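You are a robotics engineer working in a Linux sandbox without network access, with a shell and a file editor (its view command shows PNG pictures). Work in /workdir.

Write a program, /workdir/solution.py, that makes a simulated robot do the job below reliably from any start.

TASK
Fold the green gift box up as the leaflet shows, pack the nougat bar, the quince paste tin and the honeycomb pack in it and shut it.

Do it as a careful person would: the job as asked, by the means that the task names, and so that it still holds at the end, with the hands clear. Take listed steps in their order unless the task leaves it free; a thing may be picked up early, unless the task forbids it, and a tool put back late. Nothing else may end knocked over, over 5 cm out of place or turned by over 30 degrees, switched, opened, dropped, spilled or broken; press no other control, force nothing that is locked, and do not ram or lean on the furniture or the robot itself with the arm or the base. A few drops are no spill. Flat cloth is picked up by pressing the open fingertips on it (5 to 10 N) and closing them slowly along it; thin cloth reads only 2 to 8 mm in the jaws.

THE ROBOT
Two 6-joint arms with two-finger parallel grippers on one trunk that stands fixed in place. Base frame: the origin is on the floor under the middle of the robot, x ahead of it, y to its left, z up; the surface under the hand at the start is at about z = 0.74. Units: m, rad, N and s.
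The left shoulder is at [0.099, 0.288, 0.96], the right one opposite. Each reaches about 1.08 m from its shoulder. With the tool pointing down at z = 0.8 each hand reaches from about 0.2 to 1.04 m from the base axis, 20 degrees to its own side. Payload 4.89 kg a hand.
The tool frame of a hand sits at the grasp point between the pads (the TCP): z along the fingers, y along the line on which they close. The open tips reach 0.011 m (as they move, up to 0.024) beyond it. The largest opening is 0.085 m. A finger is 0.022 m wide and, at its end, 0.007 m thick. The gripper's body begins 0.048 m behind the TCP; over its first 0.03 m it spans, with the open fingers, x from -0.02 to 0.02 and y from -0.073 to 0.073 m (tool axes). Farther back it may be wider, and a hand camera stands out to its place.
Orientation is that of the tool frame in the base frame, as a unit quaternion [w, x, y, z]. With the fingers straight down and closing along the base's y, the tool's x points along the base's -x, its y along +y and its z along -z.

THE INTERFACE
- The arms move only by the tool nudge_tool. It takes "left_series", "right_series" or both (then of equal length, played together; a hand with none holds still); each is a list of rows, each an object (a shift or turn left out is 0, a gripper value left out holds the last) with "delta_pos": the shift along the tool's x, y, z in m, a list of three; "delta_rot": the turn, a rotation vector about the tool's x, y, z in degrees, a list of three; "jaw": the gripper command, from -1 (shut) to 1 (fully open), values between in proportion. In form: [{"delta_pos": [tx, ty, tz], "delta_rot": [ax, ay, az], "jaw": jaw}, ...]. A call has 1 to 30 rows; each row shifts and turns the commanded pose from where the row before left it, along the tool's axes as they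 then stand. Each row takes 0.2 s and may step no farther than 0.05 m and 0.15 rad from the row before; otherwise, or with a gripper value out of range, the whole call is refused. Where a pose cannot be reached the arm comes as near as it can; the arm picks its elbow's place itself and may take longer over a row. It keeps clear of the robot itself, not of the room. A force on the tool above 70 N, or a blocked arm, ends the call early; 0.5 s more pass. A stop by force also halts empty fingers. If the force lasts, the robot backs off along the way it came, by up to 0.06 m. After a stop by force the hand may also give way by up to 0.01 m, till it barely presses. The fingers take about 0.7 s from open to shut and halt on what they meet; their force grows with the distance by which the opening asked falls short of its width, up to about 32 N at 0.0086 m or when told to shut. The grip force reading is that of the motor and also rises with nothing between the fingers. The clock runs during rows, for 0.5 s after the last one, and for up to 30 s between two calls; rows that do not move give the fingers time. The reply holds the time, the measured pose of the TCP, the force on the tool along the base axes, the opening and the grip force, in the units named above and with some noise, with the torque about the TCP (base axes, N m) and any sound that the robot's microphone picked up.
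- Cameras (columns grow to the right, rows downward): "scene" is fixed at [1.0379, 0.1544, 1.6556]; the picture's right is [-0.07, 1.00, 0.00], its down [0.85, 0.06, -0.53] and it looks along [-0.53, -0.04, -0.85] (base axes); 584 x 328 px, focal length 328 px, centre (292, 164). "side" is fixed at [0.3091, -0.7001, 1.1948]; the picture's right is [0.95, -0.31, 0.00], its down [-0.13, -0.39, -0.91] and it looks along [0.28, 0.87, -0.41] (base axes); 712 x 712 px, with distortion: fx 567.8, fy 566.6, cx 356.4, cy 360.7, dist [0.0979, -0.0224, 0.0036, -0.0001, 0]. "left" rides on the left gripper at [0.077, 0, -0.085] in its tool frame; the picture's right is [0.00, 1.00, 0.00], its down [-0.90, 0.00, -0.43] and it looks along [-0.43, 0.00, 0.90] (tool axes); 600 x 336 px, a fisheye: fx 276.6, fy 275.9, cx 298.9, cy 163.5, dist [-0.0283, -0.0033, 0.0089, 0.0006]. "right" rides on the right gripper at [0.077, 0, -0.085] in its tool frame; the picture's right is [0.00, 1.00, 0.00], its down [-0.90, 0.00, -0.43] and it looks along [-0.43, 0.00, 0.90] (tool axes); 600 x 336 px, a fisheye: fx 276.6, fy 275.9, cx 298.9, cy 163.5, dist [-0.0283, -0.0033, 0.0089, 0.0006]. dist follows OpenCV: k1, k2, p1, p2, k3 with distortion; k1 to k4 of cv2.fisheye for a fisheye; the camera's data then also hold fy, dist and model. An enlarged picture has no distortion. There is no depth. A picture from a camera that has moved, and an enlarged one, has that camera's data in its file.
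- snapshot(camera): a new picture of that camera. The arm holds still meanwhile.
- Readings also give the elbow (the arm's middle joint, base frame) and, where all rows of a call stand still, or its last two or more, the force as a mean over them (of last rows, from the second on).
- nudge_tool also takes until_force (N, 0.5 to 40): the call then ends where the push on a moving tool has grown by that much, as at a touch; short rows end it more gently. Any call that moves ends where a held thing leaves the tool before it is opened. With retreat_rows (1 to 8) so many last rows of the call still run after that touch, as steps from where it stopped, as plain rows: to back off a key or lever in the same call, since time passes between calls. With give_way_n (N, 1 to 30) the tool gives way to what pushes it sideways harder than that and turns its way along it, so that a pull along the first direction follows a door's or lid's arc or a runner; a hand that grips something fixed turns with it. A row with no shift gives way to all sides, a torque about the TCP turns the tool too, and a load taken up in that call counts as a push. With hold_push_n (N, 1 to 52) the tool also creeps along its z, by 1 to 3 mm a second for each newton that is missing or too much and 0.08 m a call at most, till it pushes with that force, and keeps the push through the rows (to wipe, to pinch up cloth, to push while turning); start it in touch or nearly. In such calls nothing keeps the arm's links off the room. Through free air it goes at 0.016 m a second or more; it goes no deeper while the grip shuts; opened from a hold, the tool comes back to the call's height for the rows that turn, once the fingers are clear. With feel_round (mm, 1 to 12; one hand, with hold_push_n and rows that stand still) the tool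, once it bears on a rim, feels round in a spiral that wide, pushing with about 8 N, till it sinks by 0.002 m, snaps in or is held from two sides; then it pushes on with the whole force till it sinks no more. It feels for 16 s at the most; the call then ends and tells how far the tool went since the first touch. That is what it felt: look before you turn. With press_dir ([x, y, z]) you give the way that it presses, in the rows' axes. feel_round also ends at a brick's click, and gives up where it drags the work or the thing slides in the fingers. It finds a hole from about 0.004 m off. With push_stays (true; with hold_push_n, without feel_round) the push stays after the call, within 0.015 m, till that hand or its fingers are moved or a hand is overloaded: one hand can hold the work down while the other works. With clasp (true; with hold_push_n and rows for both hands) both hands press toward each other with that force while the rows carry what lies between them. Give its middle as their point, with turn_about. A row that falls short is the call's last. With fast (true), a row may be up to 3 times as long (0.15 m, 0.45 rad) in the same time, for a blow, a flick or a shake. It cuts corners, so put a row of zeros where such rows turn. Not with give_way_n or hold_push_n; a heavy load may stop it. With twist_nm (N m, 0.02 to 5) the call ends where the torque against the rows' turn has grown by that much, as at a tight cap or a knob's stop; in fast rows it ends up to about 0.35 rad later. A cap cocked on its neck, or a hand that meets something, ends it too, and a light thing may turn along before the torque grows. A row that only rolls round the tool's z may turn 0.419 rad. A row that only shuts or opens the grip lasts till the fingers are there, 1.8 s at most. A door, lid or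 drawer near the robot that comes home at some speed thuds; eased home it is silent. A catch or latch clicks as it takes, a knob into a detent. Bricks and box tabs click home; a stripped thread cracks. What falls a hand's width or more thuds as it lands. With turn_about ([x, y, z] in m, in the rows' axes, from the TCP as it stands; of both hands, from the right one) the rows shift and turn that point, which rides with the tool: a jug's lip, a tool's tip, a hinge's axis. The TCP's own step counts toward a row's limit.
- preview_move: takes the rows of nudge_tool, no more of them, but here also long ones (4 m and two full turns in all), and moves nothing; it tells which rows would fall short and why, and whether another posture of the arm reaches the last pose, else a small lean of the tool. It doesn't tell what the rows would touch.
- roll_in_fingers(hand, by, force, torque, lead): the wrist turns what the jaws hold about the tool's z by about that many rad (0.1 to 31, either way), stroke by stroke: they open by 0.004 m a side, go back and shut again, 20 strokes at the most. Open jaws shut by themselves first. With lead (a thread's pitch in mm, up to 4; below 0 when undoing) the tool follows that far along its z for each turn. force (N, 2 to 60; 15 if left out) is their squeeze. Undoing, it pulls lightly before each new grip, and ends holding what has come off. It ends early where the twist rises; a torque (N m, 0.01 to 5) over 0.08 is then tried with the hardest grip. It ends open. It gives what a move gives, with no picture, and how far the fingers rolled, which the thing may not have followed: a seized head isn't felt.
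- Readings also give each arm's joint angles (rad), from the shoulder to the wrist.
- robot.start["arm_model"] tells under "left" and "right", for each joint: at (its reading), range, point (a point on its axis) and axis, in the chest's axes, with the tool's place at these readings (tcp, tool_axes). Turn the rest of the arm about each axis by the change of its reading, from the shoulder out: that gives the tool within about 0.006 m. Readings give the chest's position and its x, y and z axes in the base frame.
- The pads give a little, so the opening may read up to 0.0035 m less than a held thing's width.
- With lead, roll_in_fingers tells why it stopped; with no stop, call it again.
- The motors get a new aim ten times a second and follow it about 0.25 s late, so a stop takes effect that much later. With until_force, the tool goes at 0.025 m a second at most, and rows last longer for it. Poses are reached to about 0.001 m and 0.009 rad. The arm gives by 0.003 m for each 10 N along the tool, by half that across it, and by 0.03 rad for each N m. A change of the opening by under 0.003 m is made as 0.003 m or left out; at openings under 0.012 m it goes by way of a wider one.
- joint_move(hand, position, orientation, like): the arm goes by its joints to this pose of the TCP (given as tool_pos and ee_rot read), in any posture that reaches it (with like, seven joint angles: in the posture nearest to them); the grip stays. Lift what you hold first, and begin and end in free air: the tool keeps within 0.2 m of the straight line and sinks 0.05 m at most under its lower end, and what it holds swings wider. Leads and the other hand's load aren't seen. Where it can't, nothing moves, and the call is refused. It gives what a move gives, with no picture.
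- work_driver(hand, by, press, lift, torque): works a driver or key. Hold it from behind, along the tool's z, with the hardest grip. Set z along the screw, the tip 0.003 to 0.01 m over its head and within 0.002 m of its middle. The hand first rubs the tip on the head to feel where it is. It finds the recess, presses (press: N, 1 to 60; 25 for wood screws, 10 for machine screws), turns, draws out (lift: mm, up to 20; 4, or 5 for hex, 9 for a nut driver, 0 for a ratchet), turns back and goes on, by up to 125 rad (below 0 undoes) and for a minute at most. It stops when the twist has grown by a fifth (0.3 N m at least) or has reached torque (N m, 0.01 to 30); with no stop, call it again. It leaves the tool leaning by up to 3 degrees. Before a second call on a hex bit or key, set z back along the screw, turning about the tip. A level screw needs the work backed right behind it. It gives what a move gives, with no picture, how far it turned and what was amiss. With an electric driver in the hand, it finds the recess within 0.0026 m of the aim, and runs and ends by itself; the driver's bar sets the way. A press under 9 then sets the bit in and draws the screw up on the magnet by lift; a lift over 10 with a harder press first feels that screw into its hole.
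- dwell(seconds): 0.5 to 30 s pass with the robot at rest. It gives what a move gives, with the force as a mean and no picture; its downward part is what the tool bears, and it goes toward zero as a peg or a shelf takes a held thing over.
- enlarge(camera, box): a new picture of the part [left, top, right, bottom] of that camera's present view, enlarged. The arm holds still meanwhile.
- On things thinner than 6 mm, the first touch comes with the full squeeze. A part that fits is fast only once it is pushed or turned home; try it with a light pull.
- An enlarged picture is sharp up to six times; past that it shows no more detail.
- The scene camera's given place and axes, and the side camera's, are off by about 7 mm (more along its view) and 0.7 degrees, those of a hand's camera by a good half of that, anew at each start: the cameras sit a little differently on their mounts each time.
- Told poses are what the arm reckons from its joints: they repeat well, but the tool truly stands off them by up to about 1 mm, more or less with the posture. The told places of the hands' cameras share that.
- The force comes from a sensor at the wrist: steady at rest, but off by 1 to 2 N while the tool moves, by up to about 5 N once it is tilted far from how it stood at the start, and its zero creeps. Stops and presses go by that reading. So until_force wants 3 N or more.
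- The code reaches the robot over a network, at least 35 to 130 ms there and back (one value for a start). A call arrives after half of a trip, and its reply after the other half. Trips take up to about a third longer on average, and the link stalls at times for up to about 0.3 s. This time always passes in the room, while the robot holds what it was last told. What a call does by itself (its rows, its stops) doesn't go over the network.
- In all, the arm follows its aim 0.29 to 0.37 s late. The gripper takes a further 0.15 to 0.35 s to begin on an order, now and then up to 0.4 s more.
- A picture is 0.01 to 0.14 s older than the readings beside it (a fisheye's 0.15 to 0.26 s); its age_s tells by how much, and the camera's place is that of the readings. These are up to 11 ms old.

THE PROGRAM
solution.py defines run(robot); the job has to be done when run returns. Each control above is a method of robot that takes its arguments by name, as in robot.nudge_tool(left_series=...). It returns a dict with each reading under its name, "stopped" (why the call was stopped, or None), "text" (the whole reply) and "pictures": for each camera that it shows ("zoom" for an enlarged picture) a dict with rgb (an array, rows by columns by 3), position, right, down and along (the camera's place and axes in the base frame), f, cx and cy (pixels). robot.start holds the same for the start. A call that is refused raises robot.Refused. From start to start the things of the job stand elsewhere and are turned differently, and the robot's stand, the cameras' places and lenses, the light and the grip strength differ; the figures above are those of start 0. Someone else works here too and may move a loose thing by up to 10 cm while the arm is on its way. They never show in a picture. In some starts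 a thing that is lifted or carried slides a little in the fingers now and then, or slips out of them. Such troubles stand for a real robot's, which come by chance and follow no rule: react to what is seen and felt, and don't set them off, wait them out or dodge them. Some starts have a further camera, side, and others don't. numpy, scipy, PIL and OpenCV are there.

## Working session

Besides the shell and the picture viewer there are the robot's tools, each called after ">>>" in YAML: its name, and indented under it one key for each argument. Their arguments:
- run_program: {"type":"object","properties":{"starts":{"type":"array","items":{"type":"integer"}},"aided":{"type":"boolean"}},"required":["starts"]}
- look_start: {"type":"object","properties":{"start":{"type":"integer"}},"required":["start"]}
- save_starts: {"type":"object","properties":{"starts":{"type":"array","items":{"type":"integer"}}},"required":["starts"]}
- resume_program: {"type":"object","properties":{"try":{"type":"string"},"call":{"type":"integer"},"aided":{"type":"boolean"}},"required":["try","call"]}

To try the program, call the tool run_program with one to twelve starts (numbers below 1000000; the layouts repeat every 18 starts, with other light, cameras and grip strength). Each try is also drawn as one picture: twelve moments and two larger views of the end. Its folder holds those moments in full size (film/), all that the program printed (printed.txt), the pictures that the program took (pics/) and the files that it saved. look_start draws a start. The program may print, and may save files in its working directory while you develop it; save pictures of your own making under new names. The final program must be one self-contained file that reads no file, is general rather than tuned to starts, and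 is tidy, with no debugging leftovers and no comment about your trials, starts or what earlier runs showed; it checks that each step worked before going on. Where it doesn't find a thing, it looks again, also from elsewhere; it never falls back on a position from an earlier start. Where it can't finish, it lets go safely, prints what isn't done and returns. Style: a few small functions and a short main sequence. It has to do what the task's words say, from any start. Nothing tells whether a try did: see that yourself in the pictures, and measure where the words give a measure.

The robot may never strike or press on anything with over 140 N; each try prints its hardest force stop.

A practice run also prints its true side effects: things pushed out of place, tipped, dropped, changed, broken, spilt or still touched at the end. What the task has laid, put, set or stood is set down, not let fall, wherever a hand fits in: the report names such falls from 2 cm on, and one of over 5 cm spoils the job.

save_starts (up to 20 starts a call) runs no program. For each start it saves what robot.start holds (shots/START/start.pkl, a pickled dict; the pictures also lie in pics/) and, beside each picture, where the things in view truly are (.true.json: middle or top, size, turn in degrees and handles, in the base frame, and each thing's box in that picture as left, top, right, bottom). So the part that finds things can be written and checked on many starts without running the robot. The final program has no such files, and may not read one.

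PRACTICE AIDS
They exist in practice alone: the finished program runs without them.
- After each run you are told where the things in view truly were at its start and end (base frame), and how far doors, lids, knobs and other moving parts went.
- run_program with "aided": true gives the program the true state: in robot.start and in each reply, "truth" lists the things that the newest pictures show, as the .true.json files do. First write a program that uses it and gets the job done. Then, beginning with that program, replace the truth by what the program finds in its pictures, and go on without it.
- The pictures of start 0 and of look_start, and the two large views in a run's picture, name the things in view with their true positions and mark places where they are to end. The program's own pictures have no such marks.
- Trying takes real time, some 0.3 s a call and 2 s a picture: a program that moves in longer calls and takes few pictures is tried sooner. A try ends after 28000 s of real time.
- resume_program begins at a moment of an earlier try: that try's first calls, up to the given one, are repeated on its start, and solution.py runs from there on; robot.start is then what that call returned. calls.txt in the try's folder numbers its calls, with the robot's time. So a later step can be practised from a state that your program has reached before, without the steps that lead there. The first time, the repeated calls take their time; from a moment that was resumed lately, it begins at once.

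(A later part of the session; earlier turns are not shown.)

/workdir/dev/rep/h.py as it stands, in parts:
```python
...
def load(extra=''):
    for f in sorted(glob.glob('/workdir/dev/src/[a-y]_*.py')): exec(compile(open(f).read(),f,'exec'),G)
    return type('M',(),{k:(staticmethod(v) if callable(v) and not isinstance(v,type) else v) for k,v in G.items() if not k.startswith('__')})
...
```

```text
[62s] cmd 170 Fn -0.45 | FW=1 | [0.588, -0.01, 0.741] -5.0 0 L [ 0.7  2.4 15.1] R [0.1 0.2 0.5]
[65s] cmd 68.0 | FW=1 | [0.588, -0.01, 0.741] -5.0 0 L [ 1.   2.  14.9] R [0.8 0.8 0.4]
[68s] end | FW=1 | [0.588, -0.01, 0.741] -5.0 0 L [ 0.7  2.4 15.1] R [0.7 0.8 0.5]

start 11: the program crashed; ended at 52 s after 25 calls; force stops 0; side effects: gift box is still touched; picture: runs/008_start11/film.png
truly, at the start (base frame, m): green gift box middle [0.626, -0.046, 0.741], turned -93.0 degrees; nougat bar middle [0.827, -0.458, 0.749], turned 80.0 degrees; green gift box inside top [0.63, -0.046, 0.743], turned -93.0 degrees; quince paste tin middle [0.624, 0.261, 0.749], turned -112.0 degrees; honeycomb pack middle [0.767, 0.214, 0.749], turned -3.0 degrees; green gift box left inner wall middle [0.636, 0.166, 0.741], turned to 0.0 degrees (shut 90.0, open 0.0); green gift box left wall top middle [0.635, 0.131, 0.741], turned to 0.0 degrees (shut 90.0, open 0.0); green gift box left outer wall middle [0.633, 0.095, 0.741], turned to 0.0 degrees (shut 90.0, open 0.0); green gift box right inner wall middle [0.616, -0.258, 0.741], turned to 0.0 degrees (shut 90.0, open 0.0); green gift box left front ear middle [0.535, 0.093, 0.741], turned to -0.0 degrees (shut 90.0, open 0.0); green gift box right wall top middle [0.618, -0.223, 0.741], turned to 0.0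 degrees (shut 90.0, open 0.0); green gift box left back ear middle [0.73, 0.084, 0.741], turned to 0.0 degrees (shut 90.0, open 0.0); green gift box right front ear middle [0.522, -0.176, 0.741], turned to -0.0 degrees (shut 90.0, open 0.0); green gift box right outer wall middle [0.619, -0.187, 0.741], turned to 0.0 degrees (shut 90.0, open 0.0); green gift box right back ear middle [0.717, -0.185, 0.741], turned to 0.0 degrees (shut 90.0, open 0.0); green gift box left lid wing middle [0.83, 0.066, 0.741], turned to 0.0 degrees (shut 90.0, open 0.0)
truly, at the end (base frame, m): green gift box middle [0.619, -0.048, 0.741], turned -89.0 degrees; nougat bar middle [0.827, -0.458, 0.749], turned 80.0 degrees; green gift box inside top [0.623, -0.048, 0.743], turned -89.0 degrees; quince paste tin middle [0.624, 0.261, 0.749], turned -112.0 degrees; honeycomb pack middle [0.767, 0.214, 0.749], turned -3.0 degrees; green gift box left outer wall middle [0.617, 0.093, 0.742], turned to 0.3 degrees (shut 90.0, open 0.0); green gift box front wall middle [0.534, -0.049, 0.768], turned to 56.5 degrees (shut 90.0, open 0.0); green gift box back wall middle [0.706, -0.047, 0.767], turned to 51.3 degrees (shut 90.0, open 0.0); green gift box left back ear middle [0.703, 0.088, 0.766], turned to 0.0 degrees (shut 90.0, open 0.0); green gift box left wall top middle [0.616, 0.129, 0.742], turned to -0.0 degrees (shut 90.0, open 0.0); green gift box left front ear middle [0.533, 0.085, 0.768], turned to -0.0 degrees (shut 90.0, open 0.0); green gift box right front ear middle [0.537, -0.184, 0.768], turned to -0.0 degrees (shut 90.0, open 0.0); green gift box left inner wall middle [0.615, 0.164, 0.742], turned to -0.0 degrees (shut 90.0, open 0.0); green gift box left lid wing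 middle [0.765, 0.075, 0.844], turned to 0.1 degrees (shut 90.0, open 0.0); green gift box lid middle [0.766, -0.046, 0.843], turned to 0.7 degrees (shut 90.0, open 0.0); green gift box right outer wall middle [0.621, -0.189, 0.742], turned to 0.0 degrees (shut 90.0, open 0.0)
truly, parts that move: green gift box left inner wall turns from 90 (shut) to 0 (open) degrees: 0 at the start, 0 to 0 on the way, -0 at the end; green gift box left wall top turns from 90 (shut) to 0 (open) degrees: 0 at the start, 0 to 0 on the way, -0 at the end; green gift box left outer wall turns from 90 (shut) to 0 (open) degrees: 0 at the start, 0 to 0.5 on the way, 0.3 at the end; green gift box right inner wall turns from 90 (shut) to 0 (open) degrees: 0 at the start, 0 to 0 on the way, 0 at the end; green gift box left front ear turns from 90 (shut) to 0 (open) degrees: -0 at the start, -0 to -0 on the way, -0 at the end; green gift box right wall top turns from 90 (shut) to 0 (open) degrees: 0 at the start, 0 to 0 on the way, -0 at the end; green gift box left back ear turns from 90 (shut) to 0 (open) degrees: 0 at the start, 0 to 0 on the way, 0 at the end; green gift box right front ear turns from 90 (shut) to 0 (open) degrees: -0 at the start, -0 to -0 on the way, -0 at the end
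kind 11 [626. -46. 740.] -3.0
[6s] placed |  | [0.611, -0.046, 0.741] -3.0 0 L [ 1.9  2.3 15.9] R [-0.5  1.  -0.2]
[13s] under |  | [0.611, -0.046, 0.742] -3.0 0 L [-6.2  4.2 19.4] R [-1.   1.5  1.1]
[16s] lifted | BW=66 FW=5 | [0.652, -0.048, 0.803] -2.0 66 L [-0.8  0.8 18.7] R [-1.7  0.6  0. ]
[18s] lowered | BW=25 FW=1 | [0.618, -0.047, 0.77] -2.0 25 L [-0.4  0.7 18.5] R [0.3 1.6 1.3]
[25s] held | BW=24 FW=1 | [0.612, -0.047, 0.741] -2.0 0 L [-4.1  1.8 11.1] R [0.  1.8 1.6]
[31s] under | BW=24 FW=1 | [0.612, -0.047, 0.741] -2.0 0 L [-3.1  0.3 10.7] R [-2.3 -0.5 -0.1]
[34s] 126 | BW=121 FW=1 lid=9 TF=1 | [0.615, -0.046, 0.741] -1.0 0 L [-0.3  1.9 10.4] R [-0.5 -0.3  0.2]
[37s] released | BW=52 FW=1 lid=1 TF=1 | [0.615, -0.046, 0.741] -1.0 0 L [-0.4  2.3 10.7] R [-1.7  0.1 -0.3]
[46s] under | BW=52 FW=1 lid=1 | [0.615, -0.047, 0.741] -1.0 0 L [-5.5  4.1 19.6] R [-1.1  1.5  1. ]
[50s] 170 | BW=51 FW=113 | [0.619, -0.048, 0.741] 1.0 0 L [ 0.4  0.2 17.8] R [-4.5  2.   1.3]
[52s] released | BW=51 FW=56 lid=1 | [0.619, -0.048, 0.741] 1.0 0 L [ 1.2  0.2 17.3] R [0.4 1.3 0.9]
Traceback (most recent call last):
  File "solution.py", line 422, in run
    elif k==11: expB(arms,place(arms,box,XE[11]+94))
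                ~~~~^^^^^^^^^^^^^^^^^^^^^^^^^^^^^^^^
  File "solution.py", line 358, in expB
    start_back_crease(arms,box); raise_back_wall(arms,tbox(arms)); raise_front_wall(arms,tbox(arms)); zoom(arms,box.world([0,0,50]),220); dbg('walls')
                                                                                                                                          ~~~^^^^^^^^^
  File "solution.py", line 317, in real_dbg
    print(f"[{arms.reply['t']:.0f}s] {tag} |",' '.join(f"{ab(n)}={t['now']:.0f}" for n,t in sorted(T.items()) if 'now' in t and abs(t['now'])>0.6),'|',*([T['box']['centre'],T['box']['yaw']+90,T['box']['tilt']] if 'box' in T else []),'L',arms.force(LEFT),'R',arms.force(RIGHT),*snd)
              ~~~~~~~~~~^^^^^
KeyError: 't'

start 3: the program ran to its end; ended at 48 s after 24 calls; force stops 0; side effects: gift box is still touched; picture: runs/008_start3/film.png
truly, at the start (base frame, m): green gift box middle [0.648, -0.067, 0.741], turned -97.0 degrees; nougat bar middle [0.653, -0.518, 0.749], turned -166.0 degrees; green gift box inside top [0.652, -0.068, 0.743], turned -97.0 degrees; quince paste tin middle [0.545, 0.288, 0.749], turned 118.0 degrees; honeycomb pack middle [0.744, 0.23, 0.749], turned 116.0 degrees; green gift box right back ear middle [0.729, -0.213, 0.741], turned to 0.0 degrees (shut 90.0, open 0.0); green gift box right inner wall middle [0.623, -0.278, 0.741], turned to 0.0 degrees (shut 90.0, open 0.0); green gift box right wall top middle [0.627, -0.243, 0.741], turned to 0.0 degrees (shut 90.0, open 0.0); green gift box right outer wall middle [0.631, -0.207, 0.741], turned to 0.0 degrees (shut 90.0, open 0.0); green gift box right lid wing middle [0.83, -0.212, 0.741], turned to 0.0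 degrees (shut 90.0, open 0.0); green gift box back wall middle [0.747, -0.079, 0.741], turned to -0.0 degrees (shut 90.0, open 0.0); green gift box left inner wall middle [0.674, 0.143, 0.741], turned to 0.0 degrees (shut 90.0, open 0.0); green gift box right front ear middle [0.535, -0.189, 0.741], turned to -0.0 degrees (shut 90.0, open 0.0); green gift box lid middle [0.843, -0.091, 0.741], turned to -0.0 degrees (shut 90.0, open 0.0); green gift box left wall top middle [0.67, 0.108, 0.741], turned to 0.0 degrees (shut 90.0, open 0.0); green gift box left front ear middle [0.568, 0.078, 0.741], turned to -0.0 degrees (shut 90.0, open 0.0)
truly, at the end (base frame, m): green gift box middle [0.65, -0.065, 0.741], turned -97.0 degrees; nougat bar middle [0.653, -0.518, 0.749], turned -166.0 degrees; green gift box inside top [0.654, -0.066, 0.743], turned -97.0 degrees; quince paste tin middle [0.545, 0.288, 0.749], turned 118.0 degrees; honeycomb pack middle [0.744, 0.23, 0.749], turned 116.0 degrees; green gift box right inner wall middle [0.631, -0.219, 0.826], turned to 38.9 degrees (shut 90.0, open 0.0); green gift box left outer wall middle [0.667, 0.075, 0.742], turned to 0.7 degrees (shut 90.0, open 0.0); green gift box front wall middle [0.552, -0.053, 0.742], turned to 0.0 degrees (shut 90.0, open 0.0); green gift box back wall middle [0.748, -0.077, 0.741], turned to 0.0 degrees (shut 90.0, open 0.0); green gift box right wall top middle [0.631, -0.219, 0.792], turned to 8.2 degrees (shut 90.0, open 0.0); green gift box left front ear middle [0.569, 0.08, 0.742], turned to 0.7 degrees (shut 90.0, open 0.0); green gift box left back ear middle [0.763, 0.057, 0.742], turned to 0.7 degrees (shut 90.0, open 0.0); green gift box left wall top middle [0.671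, 0.11, 0.742], turned to -0.0 degrees (shut 90.0, open 0.0); green gift box right outer wall middle [0.634, -0.195, 0.765], turned to 46.9 degrees (shut 90.0, open 0.0); green gift box left inner wall middle [0.675, 0.145, 0.743], turned to -0.0 degrees (shut 90.0, open 0.0); green gift box right front ear middle [0.537, -0.187, 0.742], turned to 0.0 degrees (shut 90.0, open 0.0)
truly, parts that move: green gift box right back ear turns from 90 (shut) to 0 (open) degrees: 0 at the start, 0 to 0 on the way, 0 at the end; green gift box right inner wall turns from 90 (shut) to 0 (open) degrees: 0 at the start, 0 to 154.5 on the way, 38.9 at the end; green gift box right wall top turns from 90 (shut) to 0 (open) degrees: 0 at the start, -0.3 to 25.8 on the way, 8.2 at the end; green gift box right outer wall turns from 90 (shut) to 0 (open) degrees: 0 at the start, 0 to 99.4 on the way, 46.9 at the end; green gift box right lid wing turns from 90 (shut) to 0 (open) degrees: 0 at the start, 0 to 0 on the way, 0 at the end; green gift box back wall turns from 90 (shut) to 0 (open) degrees: -0 at the start, -0 to -0 on the way, 0 at the end; green gift box left inner wall turns from 90 (shut) to 0 (open) degrees: 0 at the start, 0 to 0 on the way, -0 at the end; green gift box right front ear turns from 90 (shut) to 0 (open) degrees: -0 at the start, -0 to -0 on the way, 0 at the end
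kind 3 [648. -67. 740.] -7.0
[6s] down |  | [0.648, -0.068, 0.742] -7.0 0 L [-3.   7.4 16.5] R [-1.1 -1.   4.4]
[8s] bite 0 |  | [0.648, -0.068, 0.742] -7.0 0 L [-2.9  7.7 16.7] R [-1.7 -6.1  3.9]
[8s] bite 2 |  | [0.648, -0.068, 0.742] -7.0 0 L [-2.7  7.7 16.6] R [ -3.8 -10.1   4.5]
[9s] bite 4.5 |  | [0.648, -0.068, 0.742] -7.0 0 L [-2.7  8.1 16.7] R [ -3.4 -16.    4.5]
[11s] lift 15 | RIW=7 RWT=7 | [0.649, -0.067, 0.742] -7.0 0 L [-2.1  9.6 16.5] R [ -3.5 -13.5   1.6]
[13s] lift 60 | RIW=54 RWT=9 | [0.649, -0.067, 0.742] -7.0 0 L [-1.8  9.3 16.5] R [-1.2 -5.8  8.4]
[17s] rest | RIW=23 | [0.649, -0.067, 0.742] -7.0 0 L [-1.1  8.5 16.8] R [ 0.1 -0.2  1. ]
[20s] over | RIW=98 RWT=11 | [0.65, -0.065, 0.742] -7.0 0 L [ 0.3  9.  16.1] R [ 0.2 -1.9  0.2]
[21s] rest | RIW=48 RWT=1 | [0.65, -0.065, 0.742] -7.0 0 L [ 0.4  9.  16.4] R [0.9 0.4 0.4]
[28s] flat | RIW=154 RWT=19 | [0.649, -0.065, 0.741] -7.0 0 L [-3.6  6.5 18.9] R [0.3 2.  2.9]
[31s] rest | RIW=80 RWT=6 | [0.649, -0.065, 0.741] -7.0 0 L [-3.7  6.7 19.1] R [0.6 1.  0.4]
[37s] flat2 | RIW=154 RWT=26 | [0.649, -0.065, 0.741] -7.0 0 L [-3.1  6.  18.6] R [-2.4  0.8  5.8]
[39s] rest | RIW=89 RWT=11 | [0.649, -0.065, 0.741] -7.0 0 L [-3.8  6.3 19.2] R [ 0.4 -0.1  0.5]
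[42s] grabbed 2.9 | RIW=81 RWT=9 | [0.649, -0.065, 0.741] -7.0 0 L [-3.3  6.  18.9] R [-0.4 -1.3  0.6]
[46s] 100 | LBE=1 LFE=1 LOW=1 RIW=9 ROW=99 RWT=6 | [0.65, -0.065, 0.743] -7.0 1 L [-3.   4.4 20.2] R [ 0.3 -3.8 -7.2]
[48s] rest | LBE=1 LFE=1 LOW=1 RIW=39 ROW=47 RWT=8 | [0.65, -0.065, 0.741] -7.0 0 L [-1.5  4.7 18.3] R [-0.4 -0.1 -0.6]

start 7: the program crashed; ended at 36 s after 25 calls; force stops 0; side effects: gift box is still touched; picture: runs/008_start7/film.png
truly, at the start (base frame, m): green gift box middle [0.575, -0.001, 0.741], turned -59.0 degrees; nougat bar middle [0.556, -0.389, 0.749], turned 51.0 degrees; green gift box inside top [0.578, 0.001, 0.743], turned -59.0 degrees; quince paste tin middle [0.579, 0.404, 0.749], turned 152.0 degrees; honeycomb pack middle [0.715, 0.42, 0.749], turned -159.0 degrees; green gift box right front ear middle [0.559, -0.167, 0.741], turned to -0.0 degrees (shut 90.0, open 0.0); green gift box front wall middle [0.49, -0.051, 0.741], turned to 0.0 degrees (shut 90.0, open 0.0); green gift box right outer wall middle [0.646, -0.122, 0.741], turned to 0.0 degrees (shut 90.0, open 0.0); green gift box right wall top middle [0.665, -0.153, 0.741], turned to 0.0 degrees (shut 90.0, open 0.0); green gift box left inner wall middle [0.467, 0.182, 0.741], turned to 0.0 degrees (shut 90.0, open 0.0); green gift box left back ear middle [0.591, 0.165, 0.741], turned to 0.0 degrees (shut 90.0, open 0.0); green gift box right inner wall middle [0.683, -0.184, 0.741], turned to 0.0 degrees (shut 90.0, open 0.0); green gift box left wall top middle [0.485, 0.152, 0.741], turned to 0.0 degrees (shut 90.0, open 0.0); green gift box left lid wing middle [0.684, 0.204, 0.741], turned to 0.0 degrees (shut 90.0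, open 0.0); green gift box left outer wall middle [0.503, 0.121, 0.741], turned to 0.0 degrees (shut 90.0, open 0.0); green gift box right back ear middle [0.728, -0.067, 0.741], turned to 0.0 degrees (shut 90.0, open 0.0)
truly, at the end (base frame, m): green gift box middle [0.575, -0.001, 0.741], turned -59.0 degrees; nougat bar middle [0.556, -0.389, 0.749], turned 51.0 degrees; green gift box inside top [0.579, 0.001, 0.743], turned -59.0 degrees; quince paste tin middle [0.579, 0.404, 0.749], turned 152.0 degrees; honeycomb pack middle [0.715, 0.42, 0.749], turned -159.0 degrees; green gift box left outer wall middle [0.504, 0.121, 0.742], turned to 0.0 degrees (shut 90.0, open 0.0); green gift box front wall middle [0.49, -0.051, 0.742], turned to 0.0 degrees (shut 90.0, open 0.0); green gift box back wall middle [0.661, 0.049, 0.741], turned to 0.0 degrees (shut 90.0, open 0.0); green gift box right outer wall middle [0.647, -0.122, 0.742], turned to 0.7 degrees (shut 90.0, open 0.0); green gift box left back ear middle [0.591, 0.165, 0.742], turned to 0.0 degrees (shut 90.0, open 0.0); green gift box left front ear middle [0.423, 0.066, 0.742], turned to 0.0 degrees (shut 90.0, open 0.0); green gift box left wall top middle [0.485, 0.151, 0.742], turned to -0.0 degrees (shut 90.0, open 0.0); green gift box right wall top middle [0.665, -0.153, 0.742], turned to 0.3 degrees (shut 90.0, open 0.0); green gift box right front ear middle [0.56, -0.167, 0.742], turned to 0.0 degrees (shut 90.0, open 0.0); green gift box right back ear middle [0.728, -0.068, 0.742], turned to 0.0 degrees (shut 90.0, open 0.0); green gift box right inner wall middle [0.683, -0.184, 0.742], turned to -1.4 degrees (shut 90.0, open 0.0)
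truly, parts that move: green gift box right front ear turns from 90 (shut) to 0 (open) degrees: -0 at the start, -0 to -0 on the way, 0 at the end; green gift box front wall turns from 90 (shut) to 0 (open) degrees: 0 at the start, 0 to 0 on the way, 0 at the end; green gift box right outer wall turns from 90 (shut) to 0 (open) degrees: 0 at the start, 0 to 6.3 on the way, 0.7 at the end; green gift box right wall top turns from 90 (shut) to 0 (open) degrees: 0 at the start, 0 to 13.3 on the way, 0.3 at the end; green gift box left inner wall turns from 90 (shut) to 0 (open) degrees: 0 at the start, 0 to 0 on the way, -0 at the end; green gift box left back ear turns from 90 (shut) to 0 (open) degrees: 0 at the start, 0 to 0 on the way, 0 at the end; green gift box right inner wall turns from 90 (shut) to 0 (open) degrees: 0 at the start, -1.4 to 12.8 on the way, -1.4 at the end; green gift box left wall top turns from 90 (shut) to 0 (open) degrees: 0 at the start, 0 to 0 on the way, -0 at the end
0.001, 0.741] 31.0 0 L [-7.5  2.5 22. ] R [  4.8 -11.    5.1]
[11s] lift 8 | RIW=7 RWT=7 | [0.575, -0.001, 0.741] 31.0 0 L [-7.6  2.6 21.9] R [ 6.2 -8.2  1.3]
[12s] lift 20 | RIW=13 ROW=6 RWT=13 | [0.575, -0.001, 0.741] 31.0 0 L [-8.   2.4 21.8] R [ 4.4 -4.1  0.9]
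[15s] lift 50 | RIW=-1 ROW=1 | [0.575, -0.001, 0.741] 31.0 0 L [-7.2  2.1 22. ] R [ 0.7  0.  -0.3]
[18s] rest | RIW=-1 ROW=1 | [0.575, -0.001, 0.741] 31.0 0 L [-8.   2.2 22.5] R [-0.5 -0.9  0.6]
[21s] upright | RIW=-1 ROW=1 | [0.575, -0.001, 0.741] 31.0 0 L [-6.7  1.3 21.2] R [-0.5 -0.6 -0.1]
[24s] level | ROW=1 | [0.575, -0.001, 0.741] 31.0 0 L [-7.1  2.1 21.4] R [ 0.3 -0.7  0.4]
[26s] open | RIW=-1 ROW=1 | [0.575, -0.001, 0.741] 31.0 0 L [-6.7  1.7 22.1] R [-0.2  0.  -0.1]
[27s] down | RIW=-1 ROW=1 | [0.575, -0.001, 0.741] 31.0 0 L [-7.2  2.3 21.5] R [ 0.   0.  -0.2]
[29s] gap 24 24.5 | RIW=-1 ROW=1 | [0.575, -0.001, 0.741] 31.0 0 L [-7.4  2.2 22.2] R [-0.4 -0.1 -0.1]
[30s] gap 16 16.4 | RIW=-1 ROW=1 | [0.575, -0.001, 0.741] 31.0 0 L [-6.8  2.  21.8] R [-0.4 -0.  -0.1]
[32s] gap 10 10.4 | RIW=-1 ROW=1 | [0.575, -0.001, 0.741] 31.0 0 L [-6.8  1.9 21.8] R [-0.3 -0.1 -0.2]
[33s] gap 0 0.0 | RIW=-1 ROW=1 | [0.575, -0.001, 0.741] 31.0 0 L [-6.7  1.9 21.8] R [-0.4 -0.1 -0.1]
[36s] released | RIW=-1 ROW=1 | [0.575, -0.001, 0.741] 31.0 0 L [-6.7  2.3 21.7] R [-0.1 -0.3 -0.2]
Traceback (most recent call last):
  File "solution.py", line 424, in run
    elif k==7: expD(arms,box)
               ~~~~^^^^^^^^^^
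  File "solution.py", line 401, in expD
    roll(arms,box,side)
    ~~~~^^^^^^^^^^^^^^^
  File "solution.py", line 366, in roll
    arms.go({side:[shut._replace(gap=40)]*3+[raised(shut._replace(gap=40),100)]}); dbg('released'); zoom(arms,box.world([0,-130,30]),130); dbg('end')
                                                                                                                                           ~~~^^^^^^^
  File "solution.py", line 317, in real_dbg
    print(f"[{arms.reply['t']:.0f}s] {tag} |",' '.join(f"{ab(n)}={t['now']:.0f}" for n,t in sorted(T.items()) if 'now' in t and abs(t['now'])>0.6),'|',*([T['box']['centre'],T['box']['yaw']+90,T['box']['tilt']] if 'box' in T else []),'L',arms.force(LEFT),'R',arms.force(RIGHT),*snd)
              ~~~~~~~~~~^^^^^
KeyError: 't'

start 1: the program ran to its end; ended at 18 s after 10 calls; force stops 1, the hardest at 79 N; side effects: gift box is still touched; gift box flap is still touched; picture: runs/008_start1/film.png
truly, at the start (base frame, m): green gift box middle [0.672, 0.016, 0.741], turned -121.0 degrees; nougat bar middle [0.802, -0.479, 0.749], turned 71.0 degrees; green gift box inside top [0.676, 0.014, 0.743], turned -121.0 degrees; quince paste tin middle [0.588, 0.447, 0.749], turned -24.0 degrees; honeycomb pack middle [0.692, 0.326, 0.749], turned -88.0 degrees; green gift box right inner wall middle [0.562, -0.165, 0.741], turned to 0.0 degrees (shut 90.0, open 0.0); green gift box right wall top middle [0.58, -0.135, 0.741], turned to 0.0 degrees (shut 90.0, open 0.0); green gift box right outer wall middle [0.599, -0.104, 0.741], turned to 0.0 degrees (shut 90.0, open 0.0); green gift box right front ear middle [0.519, -0.048, 0.741], turned to -0.0 degrees (shut 90.0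, open 0.0); green gift box right back ear middle [0.686, -0.15, 0.741], turned to 0.0 degrees (shut 90.0, open 0.0); green gift box front wall middle [0.588, 0.068, 0.741], turned to 0.0 degrees (shut 90.0, open 0.0); green gift box right lid wing middle [0.778, -0.19, 0.741], turned to 0.0 degrees (shut 90.0, open 0.0); green gift box back wall middle [0.757, -0.035, 0.741], turned to -0.0 degrees (shut 90.0, open 0.0); green gift box left front ear middle [0.659, 0.182, 0.741], turned to -0.0 degrees (shut 90.0, open 0.0); green gift box left inner wall middle [0.782, 0.198, 0.741], turned to 0.0 degrees (shut 90.0, open 0.0); green gift box left wall top middle [0.764, 0.168, 0.741], turned to 0.0 degrees (shut 90.0, open 0.0)
truly, at the end (base frame, m): green gift box middle [0.674, 0.016, 0.741], turned -121.0 degrees; nougat bar middle [0.802, -0.479, 0.749], turned 71.0 degrees; green gift box inside top [0.677, 0.014, 0.743], turned -121.0 degrees; quince paste tin middle [0.588, 0.447, 0.749], turned -24.0 degrees; honeycomb pack middle [0.692, 0.326, 0.749], turned -88.0 degrees; green gift box tuck flap middle [0.922, -0.134, 0.741], turned to -0.0 degrees (shut 90.0, open 0.0); green gift box back wall middle [0.759, -0.036, 0.741], turned to 0.0 degrees (shut 90.0, open 0.0); green gift box lid middle [0.842, -0.086, 0.741], turned to -0.0 degrees (shut 90.0, open 0.0); green gift box right outer wall middle [0.601, -0.105, 0.742], turned to 0.0 degrees (shut 90.0, open 0.0); green gift box front wall middle [0.589, 0.067, 0.742], turned to 0.0 degrees (shut 90.0, open 0.0); green gift box right back ear middle [0.688, -0.15, 0.742], turned to 0.0 degrees (shut 90.0, open 0.0); green gift box right lid wing middle [0.78, -0.19, 0.742], turned to 0.0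 degrees (shut 90.0, open 0.0); green gift box right wall top middle [0.582, -0.136, 0.742], turned to -0.0 degrees (shut 90.0, open 0.0); green gift box left outer wall middle [0.747, 0.136, 0.742], turned to 0.0 degrees (shut 90.0, open 0.0); green gift box right front ear middle [0.52, -0.049, 0.742], turned to 0.0 degrees (shut 90.0, open 0.0); green gift box left back ear middle [0.827, 0.081, 0.742], turned to 0.0 degrees (shut 90.0, open 0.0)
truly, parts that move: green gift box right inner wall turns from 90 (shut) to 0 (open) degrees: 0 at the start, 0 to 0 on the way, -0 at the end; green gift box right wall top turns from 90 (shut) to 0 (open) degrees: 0 at the start, 0 to 0 on the way, -0 at the end; green gift box right outer wall turns from 90 (shut) to 0 (open) degrees: 0 at the start, 0 to 0 on the way, 0 at the end; green gift box right front ear turns from 90 (shut) to 0 (open) degrees: -0 at the start, -0 to -0 on the way, 0 at the end; green gift box right back ear turns from 90 (shut) to 0 (open) degrees: 0 at the start, 0 to 0 on the way, 0 at the end; green gift box front wall turns from 90 (shut) to 0 (open) degrees: 0 at the start, 0 to 0 on the way, 0 at the end; green gift box right lid wing turns from 90 (shut) to 0 (open) degrees: 0 at the start, 0 to 0 on the way, 0 at the end; green gift box back wall turns from 90 (shut) to 0 (open) degrees: -0 at the start, -0 to -0 on the way, 0 at the end
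kind 1 [672.  16. 740.] -31.0
[6s] down |  | [0.672, 0.016, 0.741] -31.0 0 L [-3.2  6.4 18.8] R [-0.8 -1.3  4.7]
[7s] bite 0 |  | [0.672, 0.016, 0.741] -31.0 0 L [-3.3  6.  18.3] R [-2.   1.8  4.8]
[8s] bite 2 |  | [0.672, 0.016, 0.741] -31.0 0 L [-3.4  6.  18.9] R [-1.9  1.8  4.6]
[9s] bite 4.5 |  | [0.672, 0.016, 0.741] -31.0 0 L [-3.6  6.1 18.5] R [-1.9  2.   4.6]
[10s] lift 15 |  | [0.672, 0.016, 0.741] -31.0 0 L [-3.3  5.8 18.7] R [-0.3 -0.3  0.1]
[11s] lift 60 |  | [0.672, 0.016, 0.741] -31.0 0 L [-3.4  6.1 18.5] R [-0.1 -0.2  0.1]
[17s] rest |  | [0.673, 0.016, 0.742] -31.0 0 L [ 3.1  1.6 14.2] R [-24.8  -8.8  60.3]
TROUBLE a move was stopped: stopped in row 2 (right hand): the force on the tool passed its limit at 79 N (the readings are from after the stop); the commanded pose is now the measured one
[18s] end |  | [0.674, 0.016, 0.741] -31.0 0 L [-1.   1.   7.1] R [-4.7 -0.1 10.1]

start 33: the program ran to its end; ended at 70 s after 35 calls; force stops 0; side effects: gift box is still touched; picture: runs/008_start33/film.png
truly, at the start (base frame, m): green gift box middle [0.657, -0.016, 0.741], turned -96.0 degrees; nougat bar middle [0.561, -0.32, 0.749], turned -175.0 degrees; green gift box inside top [0.661, -0.016, 0.743], turned -96.0 degrees; quince paste tin middle [0.556, 0.386, 0.749], turned 123.0 degrees; honeycomb pack middle [0.702, 0.372, 0.749], turned -176.0 degrees; green gift box right outer wall middle [0.641, -0.156, 0.741], turned to 0.0 degrees (shut 90.0, open 0.0); green gift box right wall top middle [0.637, -0.192, 0.741], turned to 0.0 degrees (shut 90.0, open 0.0); green gift box right back ear middle [0.739, -0.161, 0.741], turned to 0.0 degrees (shut 90.0, open 0.0); green gift box right inner wall middle [0.633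, -0.227, 0.741], turned to 0.0 degrees (shut 90.0, open 0.0); green gift box right front ear middle [0.545, -0.139, 0.741], turned to -0.0 degrees (shut 90.0, open 0.0); green gift box back wall middle [0.755, -0.027, 0.741], turned to -0.0 degrees (shut 90.0, open 0.0); green gift box front wall middle [0.559, -0.005, 0.741], turned to 0.0 degrees (shut 90.0, open 0.0); green gift box right lid wing middle [0.84, -0.158, 0.741], turned to 0.0 degrees (shut 90.0, open 0.0); green gift box lid middle [0.852, -0.038, 0.741], turned to 0.0 degrees (shut 90.0, open 0.0); green gift box left inner wall middle [0.68, 0.195, 0.741], turned to 0.0 degrees (shut 90.0, open 0.0); green gift box left outer wall middle [0.672, 0.124, 0.741], turned to 0.0 degrees (shut 90.0, open 0.0)
truly, at the end (base frame, m): green gift box middle [0.574, -0.01, 0.741], turned -93.0 degrees; nougat bar middle [0.561, -0.32, 0.749], turned -175.0 degrees; green gift box inside top [0.578, -0.011, 0.743], turned -93.0 degrees; quince paste tin middle [0.556, 0.386, 0.749], turned 123.0 degrees; honeycomb pack middle [0.702, 0.372, 0.749], turned -176.0 degrees; green gift box front wall middle [0.506, -0.007, 0.774], turned to 87.6 degrees (shut 90.0, open 0.0); green gift box left outer wall middle [0.581, 0.13, 0.742], turned to 0.3 degrees (shut 90.0, open 0.0); green gift box right front ear middle [0.482, -0.135, 0.772], turned to -34.7 degrees (shut 90.0, open 0.0); green gift box back wall middle [0.673, -0.016, 0.742], turned to 0.0 degrees (shut 90.0, open 0.0); green gift box left back ear middle [0.678, 0.119, 0.742], turned to 0.3 degrees (shut 90.0, open 0.0); green gift box left wall top middle [0.583, 0.166, 0.742], turned to -0.0 degrees (shut 90.0, open 0.0); green gift box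 left front ear middle [0.496, 0.123, 0.772], turned to -34.7 degrees (shut 90.0, open 0.0); green gift box left inner wall middle [0.585, 0.201, 0.742], turned to -0.0 degrees (shut 90.0, open 0.0); green gift box right outer wall middle [0.566, -0.151, 0.742], turned to 0.1 degrees (shut 90.0, open 0.0); green gift box right wall top middle [0.564, -0.187, 0.742], turned to -0.0 degrees (shut 90.0, open 0.0); green gift box left lid wing middle [0.778, 0.1, 0.742], turned to 0.0 degrees (shut 90.0, open 0.0)
truly, parts that move: green gift box right outer wall turns from 90 (shut) to 0 (open) degrees: 0 at the start, 0 to 0.1 on the way, 0.1 at the end; green gift box right wall top turns from 90 (shut) to 0 (open) degrees: 0 at the start, 0 to 0 on the way, -0 at the end; green gift box right back ear turns from 90 (shut) to 0 (open) degrees: 0 at the start, 0 to 0.1 on the way, 0.1 at the end; green gift box right inner wall turns from 90 (shut) to 0 (open) degrees: 0 at the start, 0 to 0 on the way, -0 at the end; green gift box right front ear turns from 90 (shut) to 0 (open) degrees: -0 at the start, -72.7 to -0 on the way, -34.7 at the end; green gift box back wall turns from 90 (shut) to 0 (open) degrees: -0 at the start, -0 to -0 on the way, 0 at the end; green gift box front wall turns from 90 (shut) to 0 (open) degrees: 0 at the start, 0 to 159.7 on the way, 87.6 at the end; green gift box right lid wing turns from 90 (shut) to 0 (open) degrees: 0 at the start, 0 to 0 on the way, 0 at the end
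kind 15 [657. -16. 740.] -6.0
[8s] placed |  | [0.57, -0.008, 0.741] -5.0 0 L [ 1.7  2.2 16.6] R [-0.2 -0.2  0. ]
[19s] cmd 92 | FW=86 | [0.572, -0.01, 0.741] -4.0 0 L [-1.2 -0.1 18.5] R [-0.9  0.2 -1.7]
[21s] cmd 25 | FW=41 | [0.572, -0.01, 0.741] -4.0 0 L [-0.9 -0.2 18.5] R [3.9 0.  0.2]
[31s] cmd 92 Fn -0.12 | FW=87 | [0.573, -0.01, 0.741] -3.0 0 L [-0.4 -0.6 18. ] R [-0.   1.4 -0.8]
[33s] cmd 25 | FW=50 | [0.573, -0.01, 0.741] -3.0 0 L [-0.6 -0.6 18.1] R [3.9 0.1 0.4]
[35s] cmd 92 | FW=86 | [0.573, -0.01, 0.741] -3.0 0 L [-0.3 -0.7 18. ] R [-0.3  1.8 -1. ]
[36s] cmd 25 | FW=50 | [0.573, -0.01, 0.741] -3.0 0 L [-0.2 -0.8 18.2] R [4.1 0.2 0.3]
[38s] cmd 92 | FW=86 | [0.573, -0.01, 0.741] -3.0 0 L [-0.3 -0.8 18.1] R [-0.3  1.1 -0.2]
[40s] cmd 25 | FW=50 | [0.573, -0.01, 0.741] -3.0 0 L [-0.4 -0.8 18.1] R [3.5 0.5 0.2]
[43s] cmd 110 Fn -1.11 | FW=102 | [0.573, -0.01, 0.741] -3.0 0 L [-0.1 -0.8 17.9] R [-1.1  1.9 -0.3]
[45s] cmd 44.0 | FW=55 | [0.573, -0.01, 0.741] -3.0 0 L [ 0.  -0.6 17.8] R [3.4 0.  0.1]
[48s] cmd 125 Fn -2.20 | FW=116 | [0.573, -0.01, 0.741] -3.0 0 L [ 0.1 -0.7 17.8] R [-1.6  1.6  1.4]
[50s] cmd 50.0 | FW=62 | [0.573, -0.01, 0.741] -3.0 0 L [ 0.  -0.8 17.8] R [3.8 0.3 0.2]
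[53s] cmd 140 Fn -2.90 | FW=132 | [0.573, -0.01, 0.741] -3.0 0 L [ 0.2 -0.8 17.8] R [-1.2  2.4  2.6]
[55s] cmd 56.0 | FW=71 | [0.573, -0.01, 0.741] -3.0 0 L [ 0.1 -0.6 18. ] R [ 3.9  0.1 -0.1]
[58s] cmd 155 Fn -13.03 | FW=144 LFE=-21 RFE=-21 | [0.573, -0.01, 0.741] -3.0 0 L [ 0.6 -0.8 17.5] R [-5.6  1.8 11.7]
[61s] cmd 62.0 | FW=79 LFE=-6 RFE=-6 | [0.573, -0.01, 0.741] -3.0 0 L [-0.2 -0.4 18.3] R [3.7 0.3 0. ]
[64s] cmd 170 Fn -18.35 | FW=160 LFE=-72 RFE=-72 | [0.574, -0.01, 0.741] -3.0 0 L [ 0.9 -0.6 17.3] R [-5.5  1.3 17.6]
[67s] cmd 68.0 | FW=88 LFE=-35 RFE=-35 | [0.574, -0.01, 0.741] -3.0 0 L [ 0.3 -0.4 17.7] R [3.8 0.3 0.2]
[70s] end | FW=88 LFE=-35 RFE=-35 | [0.574, -0.01, 0.741] -3.0 0 L [ 0.1 -0.3 18. ] R [3.7 0.4 0.3]
```

```bash
cd /workdir; ls runs/008_start1 runs/008_start1/film; head -c 1200 runs/008_start1/calls.txt; ls runs/008_start3/pics runs/008_start11/pics; python3 - <<'E'
import json,glob
for f in glob.glob('/workdir/shots/1/pics/*.true.json'):
    for t in json.load(open(f))['things']:
        if 'front wall' in t['name'] or 'back wall' in t['name'] or 'right inner' in t['name']: print(t)
E
```

```text
runs/008_start1:
calls.txt
film
film.png
pics
printed.txt
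solution.py

runs/008_start1/film:
00_0s.png
01_0s.png
02_6s.png
03_6s.png
04_6s.png
05_11s.png
06_11s.png
07_17s.png
08_17s.png
09_17s.png
10_18s.png
11_18s.png
1 3.4 s nudge_tool
2 4.9 s nudge_tool
3 6.0 s nudge_tool
4 7.2 s nudge_tool
5 8.1 s nudge_tool
6 9.0 s nudge_tool
7 10.4 s nudge_tool
8 11.3 s nudge_tool
9 16.6 s nudge_tool
10 17.6 s nudge_tool
runs/008_start11/pics:
000_left.json
000_left.png
000_right.json
000_right.png
000_scene.json
000_scene.png
000_side.json
000_side.png
032_zoom.json
032_zoom.png
033_scene.json
033_scene.png

runs/008_start3/pics:
000_left.json
000_left.png
000_right.json
000_right.png
000_scene.json
000_scene.png
000_side.json
000_side.png
021_zoom.json
021_zoom.png
022_scene.json
022_scene.png
{'name': 'green gift box right inner wall', 'centre': [0.562, -0.165, 0.741], 'handles': [[0.55, -0.186, 0.741]], 'moves': 'turns', 'axis': [-0.85, 0.52, 0.0], 'pivot': [0.579, -0.137, 0.741], 'now': 0.0, 'shut_open': [90.0, 0.0], 'box': [465, 381, 539, 413]}
{'name': 'green gift box front wall', 'centre': [0.588, 0.068, 0.741], 'moves': 'turns', 'axis': [0.52, 0.85, 0.0], 'pivot': [0.615, 0.051, 0.741], 'now': 0.0, 'shut_open': [90.0, 0.0], 'box': [294, 415, 466, 449]}
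{'name': 'green gift box back wall', 'centre': [0.757, -0.035, 0.741], 'moves': 'turns', 'axis': [-0.52, -0.85, 0.0], 'pivot': [0.729, -0.018, 0.741], 'now': -0.0, 'shut_open': [90.0, 0.0], 'box': [278, 373, 418, 394]}
{'name': 'green gift box right inner wall', 'centre': [0.562, -0.165, 0.741], 'handles': [[0.55, -0.186, 0.741]], 'moves': 'turns', 'axis': [-0.85, 0.52, 0.0], 'pivot': [0.579, -0.137, 0.741], 'now': 0.0, 'shut_open': [90.0, 0.0], 'box': [203, 189, 245, 214]}
{'name': 'green gift box front wall', 'centre': [0.588, 0.068, 0.741], 'moves': 'turns', 'axis': [0.52, 0.85, 0.0], 'pivot': [0.615, 0.051, 0.741], 'now': 0.0, 'shut_open': [90.0, 0.0], 'box': [203, 128, 241, 172]}
{'name': 'green gift box back wall', 'centre': [0.757, -0.035, 0.741], 'moves': 'turns', 'axis': [-0.52, -0.85, 0.0], 'pivot': [0.729, -0.018, 0.741], 'now': -0.0, 'shut_open': [90.0, 0.0], 'box': [254, 139, 289, 185]}
{'name': 'green gift box right inner wall', 'centre': [0.562, -0.165, 0.741], 'handles': [[0.55, -0.186, 0.741]], 'moves': 'turns', 'axis': [-0.85, 0.52, 0.0], 'pivot': [0.579, -0.137, 0.741], 'now': 0.0, 'shut_open': [90.0, 0.0], 'box': [259, 69, 350, 167]}
{'name': 'green gift box front wall', 'centre': [0.588, 0.068, 0.741], 'moves': 'turns', 'axis': [0.52, 0.85, 0.0], 'pivot': [0.615, 0.051, 0.741], 'now': 0.0, 'shut_open': [90.0, 0.0], 'box': [392, 80, 498, 189]}
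{'name': 'green gift box back wall', 'centre': [0.757, -0.035, 0.741], 'moves': 'turns', 'axis': [-0.52, -0.85, 0.0], 'pivot': [0.729, -0.018, 0.741], 'now': -0.0, 'shut_open': [90.0, 0.0], 'box': [315, 191, 398, 262]}
{'name': 'green gift box right inner wall', 'centre': [0.562, -0.165, 0.741], 'handles': [[0.55, -0.186, 0.741]], 'moves': 'turns', 'axis': [-0.85, 0.52, 0.0], 'pivot': [0.579, -0.137, 0.741], 'now': 0.0, 'shut_open': [90.0, 0.0], 'box': [29, 28, 64, 105]}
{'name': 'green gift box front wall', 'centre': [0.588, 0.068, 0.741], 'moves': 'turns', 'axis': [0.52, 0.85, 0.0], 'pivot': [0.615, 0.051, 0.741], 'now': 0.0, 'shut_open': [90.0, 0.0], 'box': [73, -2, 190, 114]}
{'name': 'green gift box back wall', 'centre': [0.757, -0.035, 0.741], 'moves': 'turns', 'axis': [-0.52, -0.85, 0.0], 'pivot': [0.729, -0.018, 0.741], 'now': -0.0, 'shut_open': [90.0, 0.0], 'box': [65, 107, 145, 190]}
```

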